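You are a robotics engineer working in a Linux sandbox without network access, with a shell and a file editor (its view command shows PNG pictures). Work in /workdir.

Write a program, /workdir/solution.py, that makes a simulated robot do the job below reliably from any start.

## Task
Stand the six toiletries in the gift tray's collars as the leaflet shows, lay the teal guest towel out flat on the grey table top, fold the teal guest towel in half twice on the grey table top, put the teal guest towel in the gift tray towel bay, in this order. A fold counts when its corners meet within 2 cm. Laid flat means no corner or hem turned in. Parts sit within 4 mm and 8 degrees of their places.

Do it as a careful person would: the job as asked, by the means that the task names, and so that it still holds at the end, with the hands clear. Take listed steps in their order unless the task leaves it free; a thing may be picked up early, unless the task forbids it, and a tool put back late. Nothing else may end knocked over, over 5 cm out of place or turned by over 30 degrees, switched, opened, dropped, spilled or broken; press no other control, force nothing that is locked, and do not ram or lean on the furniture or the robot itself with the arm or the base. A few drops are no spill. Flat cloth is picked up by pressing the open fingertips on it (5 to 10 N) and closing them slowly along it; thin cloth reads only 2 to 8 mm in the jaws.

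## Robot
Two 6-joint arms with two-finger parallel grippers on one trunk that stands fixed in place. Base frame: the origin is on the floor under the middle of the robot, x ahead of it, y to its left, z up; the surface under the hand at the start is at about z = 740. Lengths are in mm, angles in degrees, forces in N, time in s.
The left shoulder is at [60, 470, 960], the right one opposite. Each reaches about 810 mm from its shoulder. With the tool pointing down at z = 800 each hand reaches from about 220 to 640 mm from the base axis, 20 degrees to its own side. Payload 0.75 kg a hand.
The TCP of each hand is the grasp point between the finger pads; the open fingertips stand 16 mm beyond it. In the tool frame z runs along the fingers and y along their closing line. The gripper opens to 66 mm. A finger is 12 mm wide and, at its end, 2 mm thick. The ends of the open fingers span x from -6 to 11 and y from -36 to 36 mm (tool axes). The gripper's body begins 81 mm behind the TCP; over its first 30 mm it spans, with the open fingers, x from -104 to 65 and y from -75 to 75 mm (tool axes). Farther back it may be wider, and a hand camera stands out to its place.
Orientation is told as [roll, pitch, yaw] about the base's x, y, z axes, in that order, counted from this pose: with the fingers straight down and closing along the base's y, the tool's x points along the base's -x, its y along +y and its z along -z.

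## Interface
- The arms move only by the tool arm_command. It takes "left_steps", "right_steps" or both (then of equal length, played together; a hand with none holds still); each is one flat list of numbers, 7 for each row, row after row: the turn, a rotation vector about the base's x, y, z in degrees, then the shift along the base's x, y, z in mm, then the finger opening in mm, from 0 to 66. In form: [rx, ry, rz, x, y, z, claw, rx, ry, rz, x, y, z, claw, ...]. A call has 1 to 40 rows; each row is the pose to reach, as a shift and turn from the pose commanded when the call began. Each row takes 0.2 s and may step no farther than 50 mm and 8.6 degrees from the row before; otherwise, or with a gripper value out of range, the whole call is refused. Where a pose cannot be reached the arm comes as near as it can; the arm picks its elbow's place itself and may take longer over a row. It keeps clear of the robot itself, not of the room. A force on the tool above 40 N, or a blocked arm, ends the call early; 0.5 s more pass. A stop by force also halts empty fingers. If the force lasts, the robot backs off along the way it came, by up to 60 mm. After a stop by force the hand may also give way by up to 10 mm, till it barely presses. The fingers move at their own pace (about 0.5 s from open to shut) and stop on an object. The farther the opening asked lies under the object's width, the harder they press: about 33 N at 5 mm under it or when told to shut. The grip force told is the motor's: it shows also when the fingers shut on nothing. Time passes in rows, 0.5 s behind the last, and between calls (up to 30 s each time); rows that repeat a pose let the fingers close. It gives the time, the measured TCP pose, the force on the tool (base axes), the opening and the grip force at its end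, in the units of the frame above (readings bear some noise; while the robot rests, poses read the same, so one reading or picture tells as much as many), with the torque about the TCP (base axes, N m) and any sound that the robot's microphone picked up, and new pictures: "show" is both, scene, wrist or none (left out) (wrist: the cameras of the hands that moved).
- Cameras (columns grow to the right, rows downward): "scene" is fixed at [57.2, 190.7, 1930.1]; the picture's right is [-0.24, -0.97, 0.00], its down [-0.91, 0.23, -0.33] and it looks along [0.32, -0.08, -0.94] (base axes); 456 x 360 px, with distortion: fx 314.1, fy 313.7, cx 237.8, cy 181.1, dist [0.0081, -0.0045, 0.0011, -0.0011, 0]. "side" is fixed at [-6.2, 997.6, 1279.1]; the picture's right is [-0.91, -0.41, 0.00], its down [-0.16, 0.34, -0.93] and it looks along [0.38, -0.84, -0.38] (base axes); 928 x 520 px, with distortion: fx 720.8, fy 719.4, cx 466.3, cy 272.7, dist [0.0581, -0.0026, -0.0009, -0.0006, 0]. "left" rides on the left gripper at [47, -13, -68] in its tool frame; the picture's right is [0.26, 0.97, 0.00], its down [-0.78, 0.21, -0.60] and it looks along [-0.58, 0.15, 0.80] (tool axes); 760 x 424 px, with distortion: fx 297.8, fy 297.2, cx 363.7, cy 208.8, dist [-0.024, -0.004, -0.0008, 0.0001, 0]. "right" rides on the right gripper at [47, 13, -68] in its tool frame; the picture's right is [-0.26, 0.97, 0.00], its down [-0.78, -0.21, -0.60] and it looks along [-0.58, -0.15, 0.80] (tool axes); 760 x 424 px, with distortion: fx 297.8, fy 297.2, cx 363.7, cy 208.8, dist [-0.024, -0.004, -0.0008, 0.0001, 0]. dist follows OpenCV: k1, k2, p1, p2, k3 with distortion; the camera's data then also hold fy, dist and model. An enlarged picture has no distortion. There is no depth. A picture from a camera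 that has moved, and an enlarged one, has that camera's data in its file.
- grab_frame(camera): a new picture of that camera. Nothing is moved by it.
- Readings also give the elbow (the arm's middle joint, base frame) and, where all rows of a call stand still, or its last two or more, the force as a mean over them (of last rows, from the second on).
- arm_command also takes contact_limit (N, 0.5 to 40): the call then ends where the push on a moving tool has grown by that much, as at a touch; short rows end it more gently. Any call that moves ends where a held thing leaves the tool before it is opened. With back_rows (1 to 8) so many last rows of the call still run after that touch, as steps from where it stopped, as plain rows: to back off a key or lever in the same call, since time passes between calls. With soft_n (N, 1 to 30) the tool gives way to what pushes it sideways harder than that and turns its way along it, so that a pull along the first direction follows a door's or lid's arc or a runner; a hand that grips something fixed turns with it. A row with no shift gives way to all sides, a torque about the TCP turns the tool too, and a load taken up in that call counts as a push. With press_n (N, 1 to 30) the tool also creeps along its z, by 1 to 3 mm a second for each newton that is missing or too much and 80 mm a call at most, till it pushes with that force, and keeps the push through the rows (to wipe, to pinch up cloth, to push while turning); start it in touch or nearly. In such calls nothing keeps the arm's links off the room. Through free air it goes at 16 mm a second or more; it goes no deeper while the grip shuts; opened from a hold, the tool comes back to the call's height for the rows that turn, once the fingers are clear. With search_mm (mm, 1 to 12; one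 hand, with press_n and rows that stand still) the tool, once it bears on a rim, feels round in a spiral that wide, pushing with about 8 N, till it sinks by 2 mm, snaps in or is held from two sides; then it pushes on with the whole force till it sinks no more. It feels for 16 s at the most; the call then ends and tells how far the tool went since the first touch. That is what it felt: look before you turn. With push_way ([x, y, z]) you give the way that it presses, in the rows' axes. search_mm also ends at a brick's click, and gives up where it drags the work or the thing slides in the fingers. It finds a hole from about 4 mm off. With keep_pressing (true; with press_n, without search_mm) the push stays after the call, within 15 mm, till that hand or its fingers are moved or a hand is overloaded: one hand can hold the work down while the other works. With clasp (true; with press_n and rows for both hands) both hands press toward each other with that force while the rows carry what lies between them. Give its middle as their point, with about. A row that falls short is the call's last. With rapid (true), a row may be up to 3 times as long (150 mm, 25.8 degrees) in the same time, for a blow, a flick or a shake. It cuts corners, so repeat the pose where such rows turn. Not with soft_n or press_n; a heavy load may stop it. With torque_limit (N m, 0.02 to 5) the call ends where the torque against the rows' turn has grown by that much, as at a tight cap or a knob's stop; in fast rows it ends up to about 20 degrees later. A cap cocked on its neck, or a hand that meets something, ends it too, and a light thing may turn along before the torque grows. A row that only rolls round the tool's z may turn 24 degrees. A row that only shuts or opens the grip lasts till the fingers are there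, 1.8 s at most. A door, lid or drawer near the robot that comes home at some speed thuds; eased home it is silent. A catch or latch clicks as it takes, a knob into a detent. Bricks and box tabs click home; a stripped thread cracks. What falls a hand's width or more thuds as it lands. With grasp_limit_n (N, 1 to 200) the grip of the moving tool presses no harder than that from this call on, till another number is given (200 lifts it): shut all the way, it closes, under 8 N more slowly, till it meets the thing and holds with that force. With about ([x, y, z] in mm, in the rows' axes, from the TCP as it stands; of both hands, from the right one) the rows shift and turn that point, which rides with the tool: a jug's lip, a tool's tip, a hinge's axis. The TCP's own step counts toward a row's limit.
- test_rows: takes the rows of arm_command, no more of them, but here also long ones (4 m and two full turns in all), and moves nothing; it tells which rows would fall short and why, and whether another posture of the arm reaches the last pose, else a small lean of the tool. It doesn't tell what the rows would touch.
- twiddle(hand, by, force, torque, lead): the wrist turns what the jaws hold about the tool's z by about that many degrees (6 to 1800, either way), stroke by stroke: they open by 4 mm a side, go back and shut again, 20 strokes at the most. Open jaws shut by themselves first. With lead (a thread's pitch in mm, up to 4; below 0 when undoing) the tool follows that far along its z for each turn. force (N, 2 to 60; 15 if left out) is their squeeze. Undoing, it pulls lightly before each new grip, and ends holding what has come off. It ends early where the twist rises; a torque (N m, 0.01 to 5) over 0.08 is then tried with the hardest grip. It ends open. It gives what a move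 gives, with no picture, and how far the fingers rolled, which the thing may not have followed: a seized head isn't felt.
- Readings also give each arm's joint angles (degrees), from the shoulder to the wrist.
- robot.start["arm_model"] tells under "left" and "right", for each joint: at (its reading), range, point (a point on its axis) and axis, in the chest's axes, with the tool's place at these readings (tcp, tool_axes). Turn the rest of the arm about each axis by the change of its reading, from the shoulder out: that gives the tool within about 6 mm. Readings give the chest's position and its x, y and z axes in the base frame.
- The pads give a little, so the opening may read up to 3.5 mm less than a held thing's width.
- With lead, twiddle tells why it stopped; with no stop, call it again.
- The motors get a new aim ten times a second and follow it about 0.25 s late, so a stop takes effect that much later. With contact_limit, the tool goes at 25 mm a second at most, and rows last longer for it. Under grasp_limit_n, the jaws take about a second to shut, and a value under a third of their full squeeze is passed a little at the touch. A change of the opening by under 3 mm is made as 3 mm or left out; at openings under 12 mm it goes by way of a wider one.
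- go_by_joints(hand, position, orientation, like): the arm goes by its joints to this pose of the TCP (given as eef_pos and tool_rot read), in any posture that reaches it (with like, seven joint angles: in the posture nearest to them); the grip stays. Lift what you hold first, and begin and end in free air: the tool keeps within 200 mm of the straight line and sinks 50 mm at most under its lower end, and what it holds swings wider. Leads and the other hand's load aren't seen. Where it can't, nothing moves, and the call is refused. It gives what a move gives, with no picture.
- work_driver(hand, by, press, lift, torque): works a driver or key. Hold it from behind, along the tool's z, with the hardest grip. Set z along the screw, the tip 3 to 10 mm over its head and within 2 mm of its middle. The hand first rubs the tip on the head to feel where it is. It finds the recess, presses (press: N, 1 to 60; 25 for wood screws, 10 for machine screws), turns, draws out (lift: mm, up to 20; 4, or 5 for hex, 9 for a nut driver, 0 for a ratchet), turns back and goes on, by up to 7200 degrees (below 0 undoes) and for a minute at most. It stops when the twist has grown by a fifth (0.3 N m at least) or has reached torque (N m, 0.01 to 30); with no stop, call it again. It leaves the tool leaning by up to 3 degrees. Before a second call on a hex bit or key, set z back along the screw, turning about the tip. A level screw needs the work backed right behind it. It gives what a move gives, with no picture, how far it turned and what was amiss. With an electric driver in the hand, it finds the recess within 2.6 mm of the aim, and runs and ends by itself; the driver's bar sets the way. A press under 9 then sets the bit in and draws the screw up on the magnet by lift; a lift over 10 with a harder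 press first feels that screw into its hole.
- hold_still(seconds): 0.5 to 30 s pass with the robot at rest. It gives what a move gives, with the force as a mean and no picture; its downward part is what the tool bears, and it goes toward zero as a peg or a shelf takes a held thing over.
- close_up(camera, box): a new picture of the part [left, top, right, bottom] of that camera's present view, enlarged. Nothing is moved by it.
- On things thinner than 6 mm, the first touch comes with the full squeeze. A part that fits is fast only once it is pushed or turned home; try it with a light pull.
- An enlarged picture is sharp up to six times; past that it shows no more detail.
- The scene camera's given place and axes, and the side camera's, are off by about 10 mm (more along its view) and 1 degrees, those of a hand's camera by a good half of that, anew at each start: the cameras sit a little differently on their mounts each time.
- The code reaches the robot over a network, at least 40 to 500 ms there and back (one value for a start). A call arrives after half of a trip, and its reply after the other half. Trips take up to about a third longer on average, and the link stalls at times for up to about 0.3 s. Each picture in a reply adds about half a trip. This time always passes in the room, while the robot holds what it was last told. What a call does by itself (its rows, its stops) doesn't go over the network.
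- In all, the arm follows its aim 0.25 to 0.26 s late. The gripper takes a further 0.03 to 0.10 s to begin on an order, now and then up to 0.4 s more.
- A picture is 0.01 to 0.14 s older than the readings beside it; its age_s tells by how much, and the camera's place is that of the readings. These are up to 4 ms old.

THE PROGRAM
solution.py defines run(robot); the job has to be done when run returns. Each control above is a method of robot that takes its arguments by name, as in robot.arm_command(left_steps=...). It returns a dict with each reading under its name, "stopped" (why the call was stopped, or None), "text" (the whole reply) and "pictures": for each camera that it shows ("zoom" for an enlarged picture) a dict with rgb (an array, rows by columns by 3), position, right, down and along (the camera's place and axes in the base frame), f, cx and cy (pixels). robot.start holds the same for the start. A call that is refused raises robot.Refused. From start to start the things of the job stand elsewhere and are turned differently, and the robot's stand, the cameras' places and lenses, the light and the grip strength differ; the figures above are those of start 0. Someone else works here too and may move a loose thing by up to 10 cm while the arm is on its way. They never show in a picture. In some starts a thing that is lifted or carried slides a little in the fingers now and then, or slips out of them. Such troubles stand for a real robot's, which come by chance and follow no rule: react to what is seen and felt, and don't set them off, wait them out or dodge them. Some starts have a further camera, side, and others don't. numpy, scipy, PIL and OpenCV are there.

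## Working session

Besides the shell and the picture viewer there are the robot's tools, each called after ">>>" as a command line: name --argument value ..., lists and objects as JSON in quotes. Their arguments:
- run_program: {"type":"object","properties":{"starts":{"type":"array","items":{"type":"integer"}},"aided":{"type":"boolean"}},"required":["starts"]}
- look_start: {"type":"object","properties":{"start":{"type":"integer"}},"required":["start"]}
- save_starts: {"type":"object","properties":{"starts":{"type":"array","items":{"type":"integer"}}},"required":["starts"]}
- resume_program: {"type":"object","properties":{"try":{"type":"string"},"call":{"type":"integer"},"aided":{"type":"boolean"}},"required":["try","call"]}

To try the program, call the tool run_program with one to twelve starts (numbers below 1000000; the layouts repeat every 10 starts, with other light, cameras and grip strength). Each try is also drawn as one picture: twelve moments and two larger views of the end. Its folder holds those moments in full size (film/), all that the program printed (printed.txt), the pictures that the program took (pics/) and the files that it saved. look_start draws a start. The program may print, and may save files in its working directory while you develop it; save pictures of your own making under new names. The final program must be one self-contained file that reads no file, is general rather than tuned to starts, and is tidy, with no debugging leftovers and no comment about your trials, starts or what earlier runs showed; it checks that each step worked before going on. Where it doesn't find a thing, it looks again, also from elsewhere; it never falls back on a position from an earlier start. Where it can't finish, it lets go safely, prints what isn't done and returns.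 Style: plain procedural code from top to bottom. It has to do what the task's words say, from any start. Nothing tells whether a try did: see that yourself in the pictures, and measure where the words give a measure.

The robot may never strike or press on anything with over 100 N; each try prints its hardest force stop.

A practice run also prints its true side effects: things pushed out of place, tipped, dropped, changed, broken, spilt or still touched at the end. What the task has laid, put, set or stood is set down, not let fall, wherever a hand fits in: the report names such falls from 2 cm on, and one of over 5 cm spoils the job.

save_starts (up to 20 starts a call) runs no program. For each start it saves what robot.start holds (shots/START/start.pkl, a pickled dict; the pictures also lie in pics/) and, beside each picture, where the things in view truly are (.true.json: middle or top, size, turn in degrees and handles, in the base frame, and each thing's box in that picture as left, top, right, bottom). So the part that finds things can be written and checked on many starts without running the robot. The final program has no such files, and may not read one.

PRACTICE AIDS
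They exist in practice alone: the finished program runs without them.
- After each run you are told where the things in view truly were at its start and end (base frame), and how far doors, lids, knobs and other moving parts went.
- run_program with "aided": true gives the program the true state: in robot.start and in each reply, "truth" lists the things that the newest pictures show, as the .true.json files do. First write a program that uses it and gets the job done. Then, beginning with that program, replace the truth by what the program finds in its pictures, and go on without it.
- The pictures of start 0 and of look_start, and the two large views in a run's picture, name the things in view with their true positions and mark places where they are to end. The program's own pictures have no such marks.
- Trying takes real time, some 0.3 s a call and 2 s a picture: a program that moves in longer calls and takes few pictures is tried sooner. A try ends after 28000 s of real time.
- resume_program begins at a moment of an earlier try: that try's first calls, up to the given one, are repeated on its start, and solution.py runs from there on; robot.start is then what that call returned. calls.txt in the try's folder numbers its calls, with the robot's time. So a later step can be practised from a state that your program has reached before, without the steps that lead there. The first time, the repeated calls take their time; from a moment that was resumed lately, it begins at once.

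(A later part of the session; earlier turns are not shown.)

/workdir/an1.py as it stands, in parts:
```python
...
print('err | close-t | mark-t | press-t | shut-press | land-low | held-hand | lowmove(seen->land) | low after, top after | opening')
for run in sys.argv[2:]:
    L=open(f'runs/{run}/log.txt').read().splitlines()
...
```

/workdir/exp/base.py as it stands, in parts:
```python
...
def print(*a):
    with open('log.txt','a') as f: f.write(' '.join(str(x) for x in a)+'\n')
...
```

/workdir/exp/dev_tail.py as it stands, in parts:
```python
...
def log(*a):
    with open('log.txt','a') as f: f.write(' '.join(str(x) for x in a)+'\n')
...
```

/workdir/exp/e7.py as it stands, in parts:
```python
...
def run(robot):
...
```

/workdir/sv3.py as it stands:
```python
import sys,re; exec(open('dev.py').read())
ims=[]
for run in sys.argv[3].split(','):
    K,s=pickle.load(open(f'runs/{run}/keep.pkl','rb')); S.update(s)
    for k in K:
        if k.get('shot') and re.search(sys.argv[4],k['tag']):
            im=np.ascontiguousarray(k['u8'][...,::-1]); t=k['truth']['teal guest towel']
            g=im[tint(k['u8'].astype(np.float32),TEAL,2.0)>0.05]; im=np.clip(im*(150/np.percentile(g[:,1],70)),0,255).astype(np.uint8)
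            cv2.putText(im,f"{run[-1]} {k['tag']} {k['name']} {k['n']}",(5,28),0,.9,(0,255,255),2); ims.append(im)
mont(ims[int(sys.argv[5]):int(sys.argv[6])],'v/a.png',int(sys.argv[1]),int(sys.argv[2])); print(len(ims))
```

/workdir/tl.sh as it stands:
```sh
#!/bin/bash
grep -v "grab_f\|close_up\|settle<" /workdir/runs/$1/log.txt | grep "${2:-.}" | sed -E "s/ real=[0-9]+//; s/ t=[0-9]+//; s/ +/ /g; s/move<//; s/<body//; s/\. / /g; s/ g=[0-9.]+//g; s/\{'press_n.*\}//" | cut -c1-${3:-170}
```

```bash
cd /workdir && python3 an1.py 1 048_start{0,1,2,3,4,5,6,7,8,9} 2>&1 | sort -s -k2,2; awk '/===== fold 1/{c++} c==1' runs/051_start8/log.txt | awk '/===== fold 1/,/^RES1/' | grep -v "grab_f" | sed -E "s/ real=[0-9]+//; s/ t=[0-9]+//; s/ +/ /g; s/move<//; s/\. / /g; s/ g=[0-9.]+//g; s/\{'press_n.*\}//; s/<fold_o.*al//; s/<pinch_0<pinch_//" | cut -c1-190 | grep -v "sight\|travel\|SHOW\|MARK"
```

```text
2 l (-14,-14) | (2,-18) (-5,-26) | (-2,-18) (3,-2) | (16,-31) (-1,16,1) | (-2,0) (0,0) (-29,1) 4.7
2 l (-6,-4) | (5,-18) (-1,-25) | (-4,-18) (0,0) | (28,-23) (1,16,-2) | (0,-3) (0,-2) (-35,1) 4.7
3 l (-6,-18) | (12,-30) (12,-24) | (6,-32) (4,-5) | (39,-38) (1,21,-3) | (-2,-2) (-1,-6) (-47,-7) 3.0
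3 l (5,-6) | (11,-29) (8,-27) | (6,-30) (4,-3) | (34,-34) (-9,24,-1) | (-3,0) (0,0) (-20,4) 3.6
3 l (-14,-16) | (13,-28) (9,-29) | (7,-28) (4,-1) | (31,-39) (-9,21,2) | (0,0) (1,0) (-35,2) 3.6
5 l (0,-22) | (3,-18) (0,-21) | (-3,-19) (4,-1) | (20,-30) (-3,6,10) | (1,-3) (1,0) (-16,2) 2.8
5 l (-2,-13) | (3,-18) (-2,-22) | (-3,-19) (2,-1) | (20,-29) (-3,20,13) | (0,-2) (0,-1) (-19,-5) 2.5
6 l (-6,-9) | (10,-28) (2,-26) | (2,-28) (2,-2) | (29,-36) (7,12,-8) | (-2,-3) (0,0) (-42,15) 3.4
8 l (-12,-21) | (5,-24) (0,-24) | (-3,-23) (1,-2) | (31,-30) (-9,17,22) | (0,0) (0,-2) (-34,-10) 2.4
8 l (195,-55) | (4,-25) (-3,-24) | (-2,-26) (3,-2) | (15,-35) (180,-20,-16) | (4,1) (0,0) (0,0) 0.0
2 r (-7,-7) | (3,24) (-2,22) | (-2,28) (2,3) | (32,21) (-3,-20,3) | (-12,1) (0,2) (-36,-6) 3.9
2 r (-24,0) | (1,19) (-2,28) | (-4,24) (2,3) | (41,23) (-5,-11,9) | (-17,-1) (4,-3) (-56,-15) 3.5
3 r (0,-9) | (5,4) (0,22) | (0,12) (2,6) | (34,16) (-6,-5,12) | (-12,-3) (0,-2) (-28,-22) 2.4
3 r (1,0) | (9,7) (1,21) | (3,13) (5,2) | (29,21) (-5,-1,15) | (-2,1) (0,0) (-23,-20) 2.4
3 r (-8,2) | (4,8) (4,15) | (1,15) (1,4) | (37,8) (-6,-2,10) | (-12,0) (0,1) (-39,-3) 2.1
5 r (26,-19) | (7,18) (4,23) | (1,23) (2,2) | (40,8) (-3,-9,16) | (-9,-2) (0,0) (-11,-18) 2.2
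5 r (-3,-7) | (4,15) (2,22) | (1,21) (1,5) | (39,14) (-6,0,21) | (-13,0) (0,0) (-36,-21) 2.2
6 r (-10,-4) | (7,12) (7,23) | (6,19) (7,3) | (40,20) (-14,-16,7) | (-12,-2) (0,0) (-36,-8) 3.4
8 r (-10,-12) | (4,9) (4,20) | (4,22) (3,2) | (26,20) (-10,-7,9) | (-3,-1) (1,-3) (-25,-28) 3.4
8 r (13,10) | (7,10) (1,24) | (2,14) (0,6) | (36,20) (-8,1,17) | (-13,2) (0,0) (-15,-11) 2.9
err | close-t | mark-t | press-t | shut-press | land-low | held-hand | lowmove(seen->land) | low after, top after | opening
===== fold 1
 hold [('l', [523.0, 250.0], -93, 0), ('r', [505.0, -56.0], 87, 25)]
#614 together<pinch<pinch_0 l n=4 [521.8 250.7 762 ] F=[-10.8 6.6 2.7] o=40.0 r n=4 [513.4 -58.8 761.4] F=[-10.4 -8.9 2.5] o=39.8 
#615 settle<pinch<pinch_0 l n=1 [525.7 250.7 761.6] F=[-12.8 4.8 2 ] o=40.0 
#616 together<pinch<pinch_0 l n=3 [524.2 252.8 746.5] F=[-1.2 1.4 4.2] o=40.0 r n=3 [513.2 -56.8 748.6] F=[-11.1 -8.3 5.5] o=39.8 
#617 press<pinch l n=5 [524.5 252.6 744.8] F=[-11.3 5.9 11.3] o=40.3 r n=5 [515.5 -54 747.7] F=[-9.2 -7.5 9.9] o=40.0  
#620 press<pinch l n=10 [524.7 249.4 744.6] F=[-2 0.7 10.6] o=4.6 r n=10 [515 -46.4 749 ] F=[-7.9 -5.7 10.7] o=3.6  
#621 set_claws<pinch l n=2 [524.7 249.4 744.6] F=[-2.4 0.4 10.7] o=4.6 r n=2 [515 -46.4 749 ] F=[-8.6 -4.9 10.1] o=3.6 
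 bites [array([-26.7, 2 ]), array([-23.5, 8.1])] [4.6, 3.6] PINCH 2 (40, 1) True fold_over
#622 together<fold_over<fold_once l n=14 [332 243.5 799.3] F=[ 7.4 -7.6 -3.8] o=4.3 r n=14 [316.5 -52.6 790.7] F=[2.4 3.6 0.1] o=3.5 
#625 together<fold_over<fold_once l n=7 [278.4 248.3 766.6] F=[ 1.9 -4.6 3.2] o=4.3 r n=7 [267.2 -49.8 769.3] F=[1.5 4.2 4.2] o=3.5 
 landed [([278.0, 248.0, 767.0], 4.3), ([267.0, -50.0, 769.0], 3.5)] [[269, 272, 769], [256, 286, 744], [227, -70, 743], [264, -68, 778]]
#627 together<release<release_ l n=4 [261.7 252.7 768.7] F=[ 5.3 -5 -5.3] o=41.8 r n=4 [250.7 -54.4 767.8] F=[ 6.2 9.4 -5 ] o=42.0 
#628 together<release<release_ l n=5 [261.8 252 837 ] F=[-1.6 1.6 -5 ] o=41.8 r n=5 [251.8 -51.1 837.8] F=[ 1.1 -0.5 -5.8] o=42.0 
#629 stand_off<survey_towel<survey_ l n=2 [262.1 251.7 880.9] F=[-0.9 0.7 -4.9] o=65.8 r n=2 [252 -50 880.1] F=[ 0.4 0.3 -4.6] o=66.0 
RES1 -7.0 [-21 -11.] [-40 -4.] None
```

```bash
cd /workdir && cat >> an1.py <<'EOF'
                ROWS.append((h[0],run[-8:],H[0]-B[u][0],hp[n][1],(t2-A[w])[0],(LC[w]-A[w])[0],t1[0]-pr[0][0],pr[0][2],pr[-1][2]-pr[0][2],H[2],np.linalg.norm(LC[u]-H),(LC[u]-H)[2]))
print('hand run effbite opening drag drag2 inset pressz dz landz |held| heldz')
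for r in sorted(ROWS,key=lambda r:r[2]): print(r[0],r[1],*['%6.1f'%v for v in r[2:]])
EOF
sed -i 's/^for run in sys.argv/ROWS=[]\nfor run in sys.argv/' an1.py; python3 an1.py 1 051_start{0,1,3,4,5,6,7,8,9} | sed -n '/^hand run/,$p'; ls shots/*/pics/*side.png | cut -d/ -f2 | tr '\n' ' '
```

```text
hand run effbite opening drag drag2 inset pressz dz landz |held| heldz
l 1_start7 -238.0    0.7   27.0   31.0    0.7  742.5    0.0  765.0  253.9  -20.0
r 1_start1    5.0    2.5    0.0   -2.0    6.5  747.3    0.1  768.0   23.9   -5.0
l 1_start1    9.0    2.5   20.0   20.0   14.9  742.2   -0.4  765.0   27.2   10.0
l 1_start1   10.0    3.5   13.0   12.0   15.5  742.3   -0.4  765.0   24.7   12.0
l 1_start0   13.0    3.2   13.0   12.0   10.6  741.8    0.2  764.0   25.2   12.0
l 1_start1   13.0    2.5   17.0   17.0   15.8  742.1    0.0  766.0   37.1   16.0
r 1_start3   13.0    2.4   12.0   10.0   -2.7  746.9    1.7  771.0   14.5   11.0
l 1_start7   14.0    2.6   13.0   11.0    4.1  743.0    0.0  766.0   24.6   -7.0
r 1_start0   15.0    4.1    7.0    6.0   10.5  744.5    0.1  767.0   19.4   12.0
r 1_start3   16.0    3.0    9.0    7.0   -3.9  747.1    1.7  769.0   16.2   16.0
l 1_start6   16.0    2.2   11.0   10.0   -0.5  744.1    0.3  766.0   23.6   -4.0
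r 1_start6   16.0    2.9   12.0   12.0   -4.4  746.9    0.3  768.0   12.4    7.0
r 1_start7   16.0    2.4  -18.0  -32.0    3.8  745.3   -0.2  768.0   19.9   15.0
r 1_start8   16.0    2.5   12.0   11.0   -3.8  746.7    0.8  768.0   11.4   -1.0
r 1_start1   18.0    2.2   16.0   14.0    9.7  747.6   -0.2  768.0   16.9   13.0
r 1_start6   18.0    3.0   18.0   18.0   -4.2  747.1    0.0  768.0   12.6    1.0
l 1_start8   19.0    3.1   25.0   25.0   -0.8  745.1    0.8  765.0   24.8   18.0
l 1_start0   20.0    4.1   24.0   24.0    8.7  741.9    1.2  765.0   19.5   -6.0
l 1_start7   20.0    2.4   23.0   22.0    4.5  742.7    0.2  767.0   21.6   10.0
l 1_start9   20.0    2.6   20.0   20.0    0.6  743.4    0.2  766.0   32.4   10.0
r 1_start7   21.0    2.4   20.0   17.0    1.9  745.2    0.2  760.0   29.8   21.0
r 1_start5   24.0    2.5    7.0    7.0    3.9  743.6   -0.4  767.0   22.2   14.0
r 1_start9   24.0    3.6   16.0   16.0    0.2  747.8    1.0  769.0   19.7   -2.0
l 1_start3   25.0    2.7   21.0   21.0   -5.0  739.3    0.3  765.0   33.6    6.0
r 1_start0   26.0    3.5   17.0   12.0   11.3  744.3    0.3  769.0   18.1   14.0
l 1_start4   26.0    2.4   17.0   17.0   -4.9  745.9    0.8  765.0   22.9   14.0
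r 1_start4   27.0    2.2    9.0    9.0   -9.5  743.7    0.5  768.0   20.1   10.0
l 1_start9   27.0    3.8   19.0   19.0    2.5  743.5    0.0  765.0   19.9   -9.0
l 1_start7   30.0    2.6   20.0   18.0    2.2  742.9    0.3  764.0   19.0    0.0
r 1_start1   31.0    2.5   15.0   11.0    9.3  747.6   -0.1  769.0   18.1    3.0
l 1_start4   31.0    2.6   23.0   22.0   -4.5  746.3   -0.3  766.0   22.8   -3.0
l 1_start4   31.0    2.4   16.0   16.0   -5.6  746.3    0.8  765.0   27.4   16.0
l 1_start6   31.0    2.7   12.0    9.0   -0.5  744.0    0.2  765.0   19.3   -5.0
r 1_start9   32.0    2.4   10.0    0.0    0.8  747.6    0.0  767.0   14.6   12.0
r 1_start7   33.0    3.6   28.0   27.0    3.3  745.3    0.1  765.0   21.8   16.0
l 1_start5   35.0    5.3   15.0   14.0    5.2  743.5    0.4  765.0   18.5   -4.0
l 1_start3   37.0    3.0   22.0   21.0   -2.5  739.3    0.9  766.0   23.6   -8.0
l 1_start4   39.0    4.5   20.0   19.0   -1.8  746.3    0.2  766.0   21.8  -10.0
r 1_start4   44.0    5.1   11.0    7.0   -6.5  743.5    0.4  766.0   19.3    3.0
l 1_start8   44.0    4.3   19.0   20.0    5.5  744.8   -0.2  767.0   25.7    2.0
r 1_start4   47.0    3.5   19.0   16.0   -9.3  743.2    0.0  767.0   19.1   11.0
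r 1_start4   47.0    4.8   24.0   20.0   -6.5  743.3    1.8  769.0   20.5    7.0
r 1_start7   52.0    4.1   29.0   24.0   -5.0  745.9    0.1  767.0   26.2   13.0
r 1_start8   81.0    3.5   15.0    6.0   -4.5  747.7    1.3  769.0   20.3    9.0
0 1 10 11 12 13 14 15 16 17 18 19 2 3 4 5 6 7 8 9 
```

```bash
cd /workdir && python3 sv3.py 6 330 051_start1,051_start4,051_start7 'f1' 0 36
```

```text
29
```

View /workdir/v/a.png

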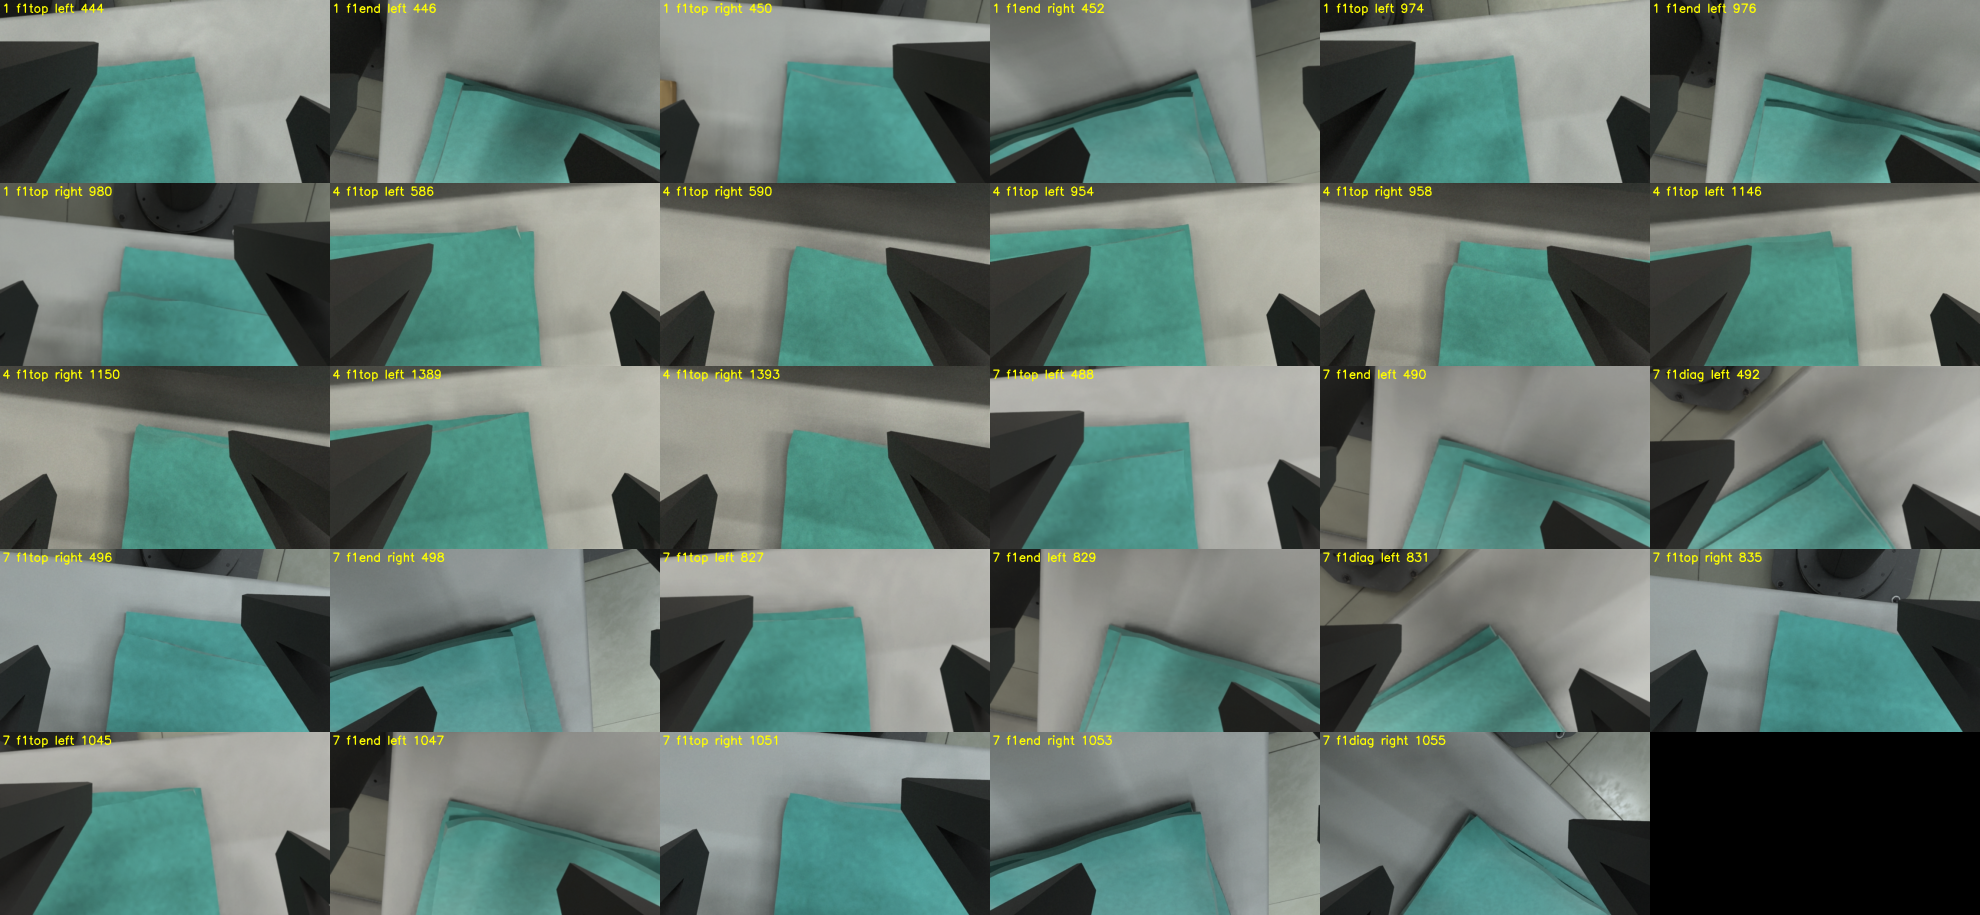

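```bash
cd /workdir && cat > an2.py <<'EOF'
import re,sys,numpy as np
g=lambda x:np.array(eval(re.search(r'\[\[.*?\]\]',x).group(0)))
op=lambda x:float(re.search(r'open (\S+)',x).group(1))
rows=[]
for run in sys.argv[2:]:
    L=open(f'runs/{run}/log.txt').read().splitlines(); idx=[i for i,l in enumerate(L) if l.startswith('SHOW [')]
    for j,(a,b) in enumerate(zip(idx,idx[1:])):
        seg=L[a:b]; p=[l for l in seg if 'PINCH' in l]
        if not p or not p[0].endswith('lay_flat') or 'True' not in p[0]: continue
        if (op(L[a])<0.66)!=(sys.argv[1]=='d'): continue
        hold=eval([l for l in seg if l.startswith('   hold')][0][8:]); o=eval(re.search(r'(\[[0-9., ]+\]) PINCH',p[0]).group(1))
        lf=[l for l in seg if l.startswith('   lifted')]; d=np.array(eval(re.search(r'\[\[.*\]\]',lf[0]).group(0)))
        span=np.array(hold[0][1])-hold[1][1]; hb=np.degrees(np.arctan2(span[1],span[0])); sk=[round((h[2]-hb)%180-90) for h in hold]
        i0,i1=d.argmin(1); kind={1:'adj',3:'adj',2:'diag',0:'same'}[(i0-i1)%4]
        if kind=='adj': kind='long' if {i0,i1} in ({0,3},{1,2}) else 'short'
        rows.append((op(L[b]),run[-1],j,op(L[a]),kind,d.min(1).astype(int).tolist(),o,sk,[h[3] for h in hold],round(np.hypot(*span)),'True' in lf[0]))
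for r in sorted(rows,key=lambda r:r[0]): print(*r)
EOF
python3 an2.py d 051_start{0,1,3,4,5,6,7,8,9} | tr -d ' ,' | head -0; python3 an2.py d 051_start{0,1,3,4,5,6,7,8,9} | sed 's/, /,/g; s/ True//'
```

```text
(no output)
```

```bash
cd /workdir && sed -i "s/l.startswith('SHOW \[')/l.startswith('SHOW  [')/" an2.py && python3 an2.py d 051_start{0,1,3,4,5,6,7,8,9} | sed 's/, /,/g; s/ True//'
```

```text
0.26 1 15 0.55 long [32,44] [5.2,8.0] [0,0] [0,15] 251
0.37 0 3 0.48 long [30,86] [7.0,4.6] [1,1] [0,15] 200
0.4 8 1 0.46 short [32,47] [11.0,3.8] [0,0] [30,15] 175
0.41 5 9 0.52 long [45,31] [6.2,7.0] [0,0] [0,0] 255
0.44 4 32 0.54 long [50,60] [4.2,8.2] [0,-30] [0,30] 215
0.44 4 34 0.56 long [44,57] [5.1,7.8] [0,-45] [0,30] 215
0.44 6 11 0.55 long [34,46] [6.5,7.2] [0,0] [0,30] 250
0.47 0 17 0.55 long [42,30] [4.1,6.7] [0,-30] [0,15] 245
0.48 5 11 0.5 long [73,51] [5.6,7.6] [-1,-46] [0,30] 205
0.49 0 15 0.54 short [27,45] [4.3,7.2] [0,-45] [0,30] 210
0.49 4 15 0.49 long [58,15] [7.4,7.8] [0,-30] [0,30] 210
0.5 4 17 0.49 short [41,48] [7.8,4.8] [0,0] [0,0] 194
0.51 0 5 0.51 long [26,87] [7.5,3.5] [0,0] [0,15] 231
0.53 3 19 0.53 same [79,202] [8.1,2.1] [0,-45] [0,30] 190 False
0.57 5 16 0.59 long [80,99] [7.3,3.9] [0,0] [0,15] 275
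0.62 5 18 0.52 long [42,48] [7.8,4.2] [0,-45] [0,30] 210
0.64 8 26 0.51 short [51,20] [5.8,8.6] [0,-45] [0,30] 201
0.65 9 3 0.54 long [64,54] [8.2,7.2] [0,0] [0,15] 214
0.68 8 14 0.48 short [37,71] [4.1,4.4] [0,-15] [30,0] 176
0.68 8 37 0.48 long [83,39] [3.4,8.3] [0,-30] [0,15] 235
0.69 6 8 0.56 long [39,43] [4.6,6.0] [0,0] [0,30] 240
0.71 4 1 0.56 long [39,60] [4.2,4.5] [0,-45] [0,30] 195
0.71 5 7 0.49 short [55,69] [6.7,5.3] [0,0] [0,15] 200
0.73 0 1 0.49 short [20,36] [4.1,6.7] [0,0] [0,15] 205
0.73 3 20 0.53 long [51,44] [7.2,3.6] [0,-30] [0,30] 240
0.74 5 22 0.55 long [43,43] [6.7,7.6] [0,-15] [0,15] 245
0.74 6 2 0.5 long [28,52] [3.8,7.6] [1,1] [0,30] 255
0.74 8 34 0.5 long [56,21] [7.0,4.6] [0,-30] [0,30] 215
0.76 0 19 0.54 long [40,38] [9.0,4.1] [0,-30] [0,30] 250
0.76 5 13 0.57 long [63,28] [6.2,6.7] [0,-45] [0,30] 225
0.76 8 3 0.54 long [22,71] [4.1,4.6] [0,0] [0,15] 235
0.78 4 11 0.53 long [96,51] [4.0,5.1] [0,0] [0,0] 190
0.78 9 6 0.55 long [28,45] [5.5,8.9] [-1,-1] [0,15] 255
0.81 8 28 0.45 short [33,64] [5.3,4.1] [0,0] [0,15] 190
0.81 9 1 0.54 long [98,22] [6.7,6.7] [-1,-46] [0,30] 210
0.82 4 26 0.57 long [30,54] [4.2,8.6] [0,0] [0,15] 251
0.84 3 2 0.49 long [33,75] [4.2,4.5] [0,0] [0,15] 225
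0.84 5 1 0.57 long [32,25] [6.4,3.9] [0,-15] [0,15] 259
0.88 0 7 0.57 long [23,42] [4.3,4.3] [0,0] [0,15] 260
0.88 1 18 0.53 long [69,19] [7.5,5.2] [0,-45] [0,42] 226
0.88 7 8 0.61 long [36,47] [4.8,3.8] [0,0] [0,0] 255
0.88 9 19 0.54 long [31,38] [3.8,6.2] [0,0] [0,0] 259
0.89 7 20 0.51 long [61,32] [4.1,4.1] [0,-45] [0,30] 229
0.91 6 13 0.56 long [35,54] [4.3,4.0] [0,0] [0,30] 255
0.93 1 1 0.59 long [26,33] [4.0,6.5] [0,0] [0,15] 265
0.93 4 19 0.56 long [24,49] [5.4,4.3] [0,0] [0,15] 270
0.93 6 20 0.52 long [66,23] [4.0,4.3] [0,-45] [0,30] 245
0.93 9 12 0.56 long [40,25] [6.7,4.3] [0,-30] [0,30] 260
0.94 1 8 0.45 long [32,45] [4.0,6.8] [0,0] [0,30] 250
0.95 7 1 0.53 long [47,36] [3.8,3.6] [0,-15] [0,15] 261
0.97 8 16 0.56 long [47,27] [4.6,4.3] [0,-30] [0,15] 250
0.98 4 5 0.5 long [39,21] [6.1,4.2] [0,-15] [0,15] 255
1.0 4 36 0.55 long [42,77] [7.0,4.2] [0,45] [0,30] 211
```

```bash
cd /workdir && python3 an2.py f 051_start{0,1,3,4,5,6,7,8,9} | sed 's/, /,/g; s/ True//' | awk '{print $2,$3,$4">"$1,$5,$6,$7,$10}' | sort -k1,1n -k2,2n | paste - - | column -t
```

```text
bash: column: command not found
```

```bash
cd /workdir && python3 an2.py f 051_start{0,1,3,4,5,6,7,8,9} | sed 's/, /,/g; s/ True//' | awk '{print $2,$3,$4">"$1,$5,$6,$7}' | sort -k1,1n -k2,2n | tr -d '[]' | sed 's/0\././g; s/long/L/; s/short/S/' | paste - - - 
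```

```text
0 8 .88>1.0 L 25,25 3.8,4.1	0 20 .76>.93 L 28,19 7.0,6.4	0 21 .93>.97 L 27,25 4.1,3.8
0 22 .97>.95 L 58,16 4.3,4.3	0 23 .95>.99 L 25,16 4.6,4.1	1 2 .93>1.0 L 31,25 4.2,4.2
1 9 .94>.99 L 28,25 4.2,4.2	1 10 .99>.99 L 29,22 5.2,4.2	1 11 .99>1.0 L 27,25 5.0,4.2
1 19 .88>.93 L 19,24 4.0,4.0	1 20 .93>1.0 L 29,24 4.2,4.2	1 21 1.0>.98 L 18,19 5.0,4.2
3 3 .84>.78 L 31,77 4.2,4.5	3 4 .78>.83 L 20,83 4.2,4.2	3 5 .83>.84 L 32,27 3.9,6.6
3 6 .84>.76 L 64,12 4.2,8.1	3 8 .76>.77 L 28,90 4.5,3.9	3 9 .77>.93 L 20,55 3.9,4.2
3 10 .93>.91 L 29,25 4.2,4.2	3 11 .91>.99 L 19,22 4.5,3.9	3 12 .99>.99 L 31,23 4.2,4.2
3 21 .73>.92 L 40,23 6.9,3.9	3 22 .92>.98 L 31,24 4.2,4.2	4 6 .98>1.0 L 22,18 5.0,3.8
4 12 .78>.79 L 29,26 7.5,4.8	4 20 .93>1.0 L 20,21 5.0,4.0	4 27 .82>1.0 L 20,16 4.8,5.1
5 2 .84>.99 L 18,10 5.3,4.2	5 14 .76>.8 L 99,21 5.0,5.3	5 23 .74>.88 L 18,41 3.9,7.8
5 24 .88>.87 L 16,40 7.0,8.7	6 3 .74>.94 L 34,35 6.3,5.0	6 4 .94>.89 L 30,31 4.8,6.1
6 5 .89>.88 L 26,30 4.6,4.0	6 6 .88>.9 L 38,28 4.6,4.0	6 9 .69>.79 L 59,31 4.0,7.3
6 14 .91>.99 L 26,18 3.8,4.0	6 21 .93>.88 L 31,30 3.9,4.0	6 22 .88>.98 L 20,20 4.3,3.8
6 23 .98>.93 L 19,30 4.0,3.8	6 24 .93>1.0 L 18,20 4.0,3.9	7 2 .95>1.0 L 19,21 4.1,3.8
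7 9 .88>.99 L 18,18 4.1,4.1	7 12 .71>.97 L 23,22 4.1,3.8	7 13 .97>.97 L 24,20 4.8,4.1
7 14 .97>1.0 L 18,20 4.1,4.1	7 21 .89>.94 L 41,21 6.0,3.8	7 22 .94>1.0 L 22,21 3.8,3.8
8 4 .76>.82 L 26,27 4.1,5.0	8 5 .82>.86 L 26,42 4.2,7.3	8 6 .86>.95 L 22,77 3.8,3.4
8 7 .95>.97 L 24,24 4.0,3.8	8 9 .97>1.0 L 22,10 4.0,8.6	8 10 1.0>.99 L 23,25 4.1,5.8
8 17 .97>1.0 L 23,22 4.1,5.8	8 29 .81>.81 S 29,95 8.6,5.3	8 30 .81>.79 S 33,73 3.8,7.4
8 31 .79>.8 S 27,99 6.1,6.4	8 32 .8>.79 S 40,95 4.4,3.7	8 39 .77>.92 L 27,30 4.2,4.0
9 7 .78>.89 L 26,22 6.2,8.9	9 8 .89>.81 L 28,29 4.1,8.9	9 9 .81>.79 L 28,36 7.4,7.0
9 10 .79>.96 L 20,76 4.8,3.6	9 13 .93>1.0 L 20,20 6.2,4.1	9 14 1.0>1.0 L 28,31 4.3,4.3
9 20 .88>1.0 L 20,21 5.5,4.3		
```

```bash
cd /workdir && for m in "6 481 504" "6 504 526" "9 772 794" "6 459 481"; do set -- $m; awk "/MARK  $2/,/MARK  $3/" runs/051_start$1/log.txt | grep "spread_out\|lift_ab\|SHOW\|set_claws" | sed -E "s/ real=[0-9]+//; s/ t=[0-9]+//; s/ +/ /g; s/move<//; s/\. / /g; s/ [go]=[0-9.]+//g; s/F=\[[^]]*\]//g; s/together<sweep<//; s/hems.*//" | cut -c1-150; done
```

```text
#493 set_claws<pinch<pinch_0<pinch_ l n=2 [323.8 226.3 744.1]  r n=2 [324.4 3 743.4]  
#494 lift_abreast l n=22 [ 401.6 212.8 1088.9]  r n=22 [ 399.5 15.4 1080.8]  
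#495 grab_frame scene tc<lift_<spread_out<lay_flat<towel_trial
#496 spread_out l n=19 [ 576.6 228.4 1005.2]  r n=19 [ 575 0.9 1007.9]  
#497 spread_out l n=15 [319.6 230.6 760.8]  r n=15 [318.2 -1.3 754.3]  
SHOW [[508, 291, 743], [289, 270, 743], [289, -42, 745], [536, -29, 743]] open 0.88 top 772.0 
#515 set_claws<pinch<pinch_0<pinch_ l n=2 [311.5 227 746.8]  r n=2 [317.5 5.2 743.5]  
#516 lift_abreast l n=22 [ 401 212.3 1090.7]  r n=22 [ 398.8 17.1 1083.5]  
#517 grab_frame scene tc<lift_<spread_out<lay_flat<towel_trial
#518 spread_out l n=19 [ 575.6 228.5 1002.7]  r n=19 [ 576.1 2.2 1005.1]  
#519 spread_out l n=15 [322 229.9 760.9]  r n=15 [318.3 0.2 756.7]  
SHOW [[560, 314, 743], [322, 244, 743], [290, -41, 745], [560, -43, 743]] open 0.9 top 777.0 
#783 set_claws<pinch<pinch_0<pinch_ l n=2 [496.8 275.4 746 ]  r n=2 [338.7 96.3 749.3]  
#784 lift_abreast l n=24 [ 343.2 200.8 1088.2]  r n=24 [ 360.1 -14.3 1082 ]  
#785 grab_frame scene tc<lift_<spread_out<lay_flat<towel_trial
#786 spread_out l n=19 [528.5 220.8 998.8]  r n=19 [ 527.1 -23.9 1006.6]  
#787 spread_out l n=15 [270.4 226.2 765.2]  r n=15 [271.5 -21.7 757.7]  
SHOW [[507, -76, 747], [248, -66, 743], [219, 277, 744], [511, 278, 748]] open 0.93 top 773.0 
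#470 set_claws<pinch<pinch_0<pinch_ l n=2 [318.8 235.6 744.3]  r n=2 [317.6 8.6 743.5]  
#471 lift_abreast l n=22 [ 400.8 215.7 1089.6]  r n=22 [ 398.5 17.5 1078.1]  
#472 grab_frame scene tc<lift_<spread_out<lay_flat<towel_trial
#473 spread_out l n=19 [577.4 227.7 999.3]  r n=19 [ 574 -3.5 1011.4]  
#474 spread_out l n=15 [320.5 232.9 765.8]  r n=15 [320.4 -4.8 752.2]  
SHOW [[528, 287, 743], [300, 261, 743], [291, -45, 744], [539, -7, 743]] open 0.89 top 773.0 
```

```bash
cd /workdir && python3 sv3.py 4 400 051_start0,051_start1,051_start3,051_start6,051_start7,051_start9 'f2(diag|end)' 0 16
```

```text
10
```

```bash
cd /workdir && ls && wc -l src/*.py && cat src/a_motion.py
```

```text
an1.py
an2.py
cal0.py
counter
dev.py
exp
kin.py
lastpic.py
lg.sh
mk.py
mont.py
pics
runs
shots
solution.py
src
st.py
start0
sub.py
sv.py
sv2.py
sv3.py
t1.py
t10.py
t11.py
t12.py
t13.py
t14.py
t15.py
t16.py
t17.py
t18.py
t19.py
t2.py
t20.py
t21.py
t22.py
t23.py
t24.py
t25.py
t26.py
t27.py
t28.py
t29.py
t3.py
t30.py
t31.py
t32.py
t33.py
t34.py
t35.py
t36.py
t37.py
t38.py
t39.py
t4.py
t40.py
t41.py
t42.py
t43.py
t44.py
t45.py
t5.py
t6.py
t7.py
t8.py
t9.py
tl.sh
v
vis0.py
   268 src/a_motion.py
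   268 src/b_vision.py
   116 src/c_tray.py
   245 src/d_things.py
   114 src/e_room.py
   127 src/f_survey.py
   416 src/g_items.py
   112 src/h_cloth.py
   222 src/i_hold.py
   154 src/j_flat.py
    88 src/k_fold.py
  2130 total
"""Pack the gift tray: six toiletries into their collars, then the towel spread, folded and laid in.

Lengths are in mm and angles in degrees, in the base frame. A pose is a pair (point, axes).
A hand's pose is that of the point midway between its fingertips.
"""
import cv2
import numpy as np
from scipy.optimize import least_squares
from scipy.spatial import ConvexHull

HANDS = ("left", "right")
SIDE = {"left": 1, "right": -1}
OTHER = {"left": "right", "right": "left"}
TABLE = 740.0
X, Y, Z = np.eye(3)
S = {}  # all that is measured during the job


class GiveUp(Exception):
    """A step that did not work, however it was tried."""


# ---------------------------------------------------------------- geometry

def turn(vector):
    return cv2.Rodrigues(np.radians(np.asarray(vector, float)))[0]


def turn_of(axes):
    return np.degrees(cv2.Rodrigues(axes)[0].ravel())


def length(v):
    return float(np.linalg.norm(v))


def unit(v):
    return v / (np.linalg.norm(v, axis=-1, keepdims=True) + 1e-9)


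def wrap(angle, period=360):
    return (angle + period / 2) % period - period / 2


def bearing(v):
    return float(np.degrees(np.arctan2(v[1], v[0])))


def heading(yaw):
    return turn(Z * yaw)[:, 0]


def at(point, z):
    return np.array([point[0], point[1], z], float)


def chain(a, b):
    """The pose b, given in the frame a, in the frame that a is given in."""
    return a[0] + a[1] @ b[0], a[1] @ b[1]


def inverse(pose):
    return -pose[1].T @ pose[0], pose[1].T


def placed(pose, points):
    return pose[0] + points @ pose[1].T


def nudged(pose, step):
    """The pose turned about its own point by step[:3] and shifted by step[3:]."""
    return pose[0] + step[3:], turn(step[:3]) @ pose[1]


def step_between(a, b):
    return np.r_[turn_of(b[1] @ a[1].T), b[0] - a[0]]


def attitude(yaw, tilt=0.0, roll=0.0):
    """Tool axes of a hand that faces yaw, its fingers leaning forward from straight down by tilt."""
    return turn(Z * yaw) @ turn(-Y * tilt) @ turn(X * roll) @ np.diag([-1.0, 1.0, -1.0])


# ---------------------------------------------------------------- the arms

TIP = 16.0  # from the TCP to the fingertips
PAD_MIDDLE = 2.0 * X  # the pads lie a little beside the tool's axis
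FOREARM_TO_TOOL = np.array([[0.0, 0, 1], [0, 1, 0], [-1, 0, 0]])
JOINT_LOW = np.array([-170, -88, -76, -170, 15, -170])
JOINT_HIGH = np.array([170, 78, 75, 170, 123, 170])
FRICTION_LAG = np.array([0.27, 0.56, 0.49, 0.15, 0.14, 0.32])  # how far a moving joint trails its aim


def set_up_arms(robot):
    S.update(robot=robot, reply=robot.start, arm={}, held={})
    chest = np.array(robot.start["chest position"])
    for hand in HANDS:
        model = robot.start["arm_model"][hand]
        shoulder, elbow, wrist = (np.array(model["point"][i]) for i in (1, 3, 5))
        S["arm"][hand] = dict(
            shoulder=chest + shoulder,
            links=(length(elbow - shoulder), length(wrist - elbow), length(model["tcp"] - wrist) + TIP),
            offsets=np.zeros(6), lag=np.zeros(6), claw=66.0)


def forward(hand, q):
    """The hand's pose at these joint angles."""
    arm = S["arm"][hand]
    upper, fore, tool = arm["links"]
    waist = turn(Z * q[0])
    forearm = waist @ turn(Y * (q[1] + q[2]))
    axes = forearm @ turn(X * q[3]) @ turn(Y * q[4]) @ turn(X * q[5]) @ FOREARM_TO_TOOL
    elbow = arm["shoulder"] + upper * (waist @ turn(Y * q[1]))[:, 2]
    return elbow + fore * forearm[:, 0] + tool * axes[:, 2], axes


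def joints(hand, pose):
    """The joint angles that give the pose, or that come nearest to it."""
    arm = S["arm"][hand]
    upper, fore, tool = arm["links"]
    wrist = pose[0] - tool * pose[1][:, 2] - arm["shoulder"]
    span = length(wrist)
    at_shoulder = np.degrees(np.arccos(np.clip((upper**2 + span**2 - fore**2) / (2 * upper * span), -1, 1)))
    at_elbow = np.degrees(np.arccos(np.clip((upper**2 + fore**2 - span**2) / (2 * upper * fore), -1, 1)))
    q = [bearing(wrist), bearing([wrist[2], length(wrist[:2])]) - at_shoulder, 90 - at_elbow]
    m = (turn(Z * q[0]) @ turn(Y * (q[1] + q[2]))).T @ pose[1] @ FOREARM_TO_TOOL.T
    bend = np.degrees(np.arccos(np.clip(m[0, 0], -1, 1)))
    return np.array(q + [bearing([-m[2, 0], m[1, 0]]), bend, bearing([m[0, 2], m[0, 1]])])


def true_pose(hand, q):
    """Where the hand really is when its joints read q."""
    point, axes = forward(hand, q + S["arm"][hand]["offsets"])
    return point + axes @ PAD_MIDDLE, axes


def read_joints(hand, pose):
    """What the joints read when the hand really is at the pose."""
    return joints(hand, (pose[0] - pose[1] @ PAD_MIDDLE, pose[1])) - S["arm"][hand]["offsets"]


def slack(hand, pose):
    """How far the joints are from their nearest limit at the pose; negative if it is out of reach."""
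    q = read_joints(hand, pose)
    return float(min((q - JOINT_LOW).min(), (JOINT_HIGH - q).min()))


def joints_now(hand):
    roll, pitch, yaw = S["reply"][hand + "_tool_rot"]
    axes = attitude(yaw, -pitch, roll)
    return joints(hand, (np.array(S["reply"][hand + "_eef_pos"]) + TIP * axes[:, 2], axes))


def hand_pose(hand):
    return true_pose(hand, joints_now(hand))


def opening(hand):
    return S["reply"][hand + "_opening"]


def force(hand):
    return np.array(S["reply"][hand + "_ft_force"])


def command(**arguments):
    S["reply"] = S["robot"].arm_command(**arguments)
    return S["reply"]["stopped"]


def tcp_step(hand, q_from, q_to):
    """The turn and shift of a row that takes the joints from one reading to another."""
    (a, a_axes), (b, b_axes) = forward(hand, q_from), forward(hand, q_to)
    return step_between((a - TIP * a_axes[:, 2], a_axes), (b - TIP * b_axes[:, 2], b_axes))


def within_reach(hand, pose):
    """The pose, drawn toward the shoulder if the arm is too short for it."""
    upper, fore, tool = S["arm"][hand]["links"]
    wrist = pose[0] - tool * pose[1][:, 2] - S["arm"][hand]["shoulder"]
    return pose[0] - unit(wrist) * max(0, length(wrist) - 0.989 * (upper + fore)), pose[1]


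def joint_track(hand, poses, counts):
    """Joint readings along straight lines through the poses, and each joint's lag on the way."""
    q, lag, start = joints_now(hand), S["arm"][hand]["lag"], hand_pose(hand)
    track = []
    for pose, count in zip(poses, counts):
        step = step_between(start, pose)
        for i in range(1, count + 1):
            q_next = read_joints(hand, within_reach(hand, nudged(start, step * i / count)))
            moving = np.abs(q_next - q) > 0.04
            lag = np.where(moving, np.sign(q_next - q) * FRICTION_LAG, lag)
            q = np.where(moving, q_next, q)
            track.append((q_next, lag))
        start = pose
    return track


def eased(tracks, aims):
    """The tracks, with further rows wherever one would step farther than a row may."""
    result = {hand: [] for hand in tracks}
    for i in range(len(next(iter(tracks.values())))):
        steps = [tcp_step(hand, aims[hand], sum(track[i])) for hand, track in tracks.items()]
        parts = 1 + int(max(max(length(step[:3]) / 8.2, length(step[3:]) / 48) for step in steps))
        for hand, track in tracks.items():
            q, lag = track[i]
            result[hand] += [(aim - lag, lag) for aim in np.linspace(aims[hand], q + lag, parts + 1)[1:]]
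        aims = {hand: sum(track[i]) for hand, track in tracks.items()}
    return result


def move(paths, pace=32.0, rest=0, widen=0.0, **options):
    """Take each hand through its list of poses, all in step, at pace mm a row, leading the aim by the joints'
    friction, while the fingers part by widen mm a row. Returns why the move was stopped, or None."""
    spans = []
    for hand, poses in paths.items():
        steps = [step_between(a, b) for a, b in zip([hand_pose(hand)] + poses, poses)]
        spans.append([max(length(s[3:]) / pace, length(s[:3]) / min(6.0, 2 + pace / 5)) for s in steps])
    counts = np.maximum(np.ceil(np.max(spans, axis=0)), 1).astype(int)
    tracks = {hand: joint_track(hand, poses, counts) for hand, poses in paths.items()}
    aims = {hand: joints_now(hand) + S["arm"][hand]["lag"] for hand in paths}
    tracks = eased({hand: track + track[-1:] * rest for hand, track in tracks.items()}, aims)
    for first in range(0, len(next(iter(tracks.values()))), 40):
        rows, before = {}, {hand: joints_now(hand) for hand in paths}
        for hand, track in tracks.items():
            rows[hand + "_steps"] = []
            for q, lag in track[first:first + 40]:
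                S["arm"][hand]["claw"] = min(66.0, S["arm"][hand]["claw"] + widen)
                rows[hand + "_steps"] += [float(v) for v in (*tcp_step(hand, aims[hand], q + lag), S["arm"][hand]["claw"])]
        stopped = command(**rows, **options)
        for hand, track in tracks.items():
            q, lag = track[first:first + 40][-1]
            aims[hand] = q + lag
            short = np.clip(q + lag - joints_now(hand), -FRICTION_LAG, FRICTION_LAG)
            far = np.abs(joints_now(hand) - before[hand]) > 0.15
            S["arm"][hand]["lag"] = np.zeros(6) if stopped else np.where(far, lag, short)
        if stopped:
            return stopped
    return None


def go(hand, *poses, **options):
    return move({hand: list(poses)}, **options)


def settle(goals, within=1.5, tries=4):
    """Correct the hands until they rest that near their goals; height counts for less."""
    for _ in range(tries):
        off = {hand: [goal] for hand, goal in goals.items()
               if length((step_between(hand_pose(hand), goal) * [1, 1, 1, 1, 1, 0.4])) > within}
        if not off or move(off, pace=10):
            return


def shifted(hand, shift):
    point, axes = hand_pose(hand)
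    return point + shift, axes


def set_claws(openings, rows=2, **options):
    """Take the fingers to these openings, evenly over that many rows."""
    steps = {}
    for hand, width in openings.items():
        widths = [*np.linspace(min(66, max(0, opening(hand))), width, rows)[1:], width]
        steps[hand + "_steps"] = [float(v) for w in widths for v in (0, 0, 0, 0, 0, 0, w)]
        S["arm"][hand]["claw"] = float(width)
    return command(**steps, **options)
```

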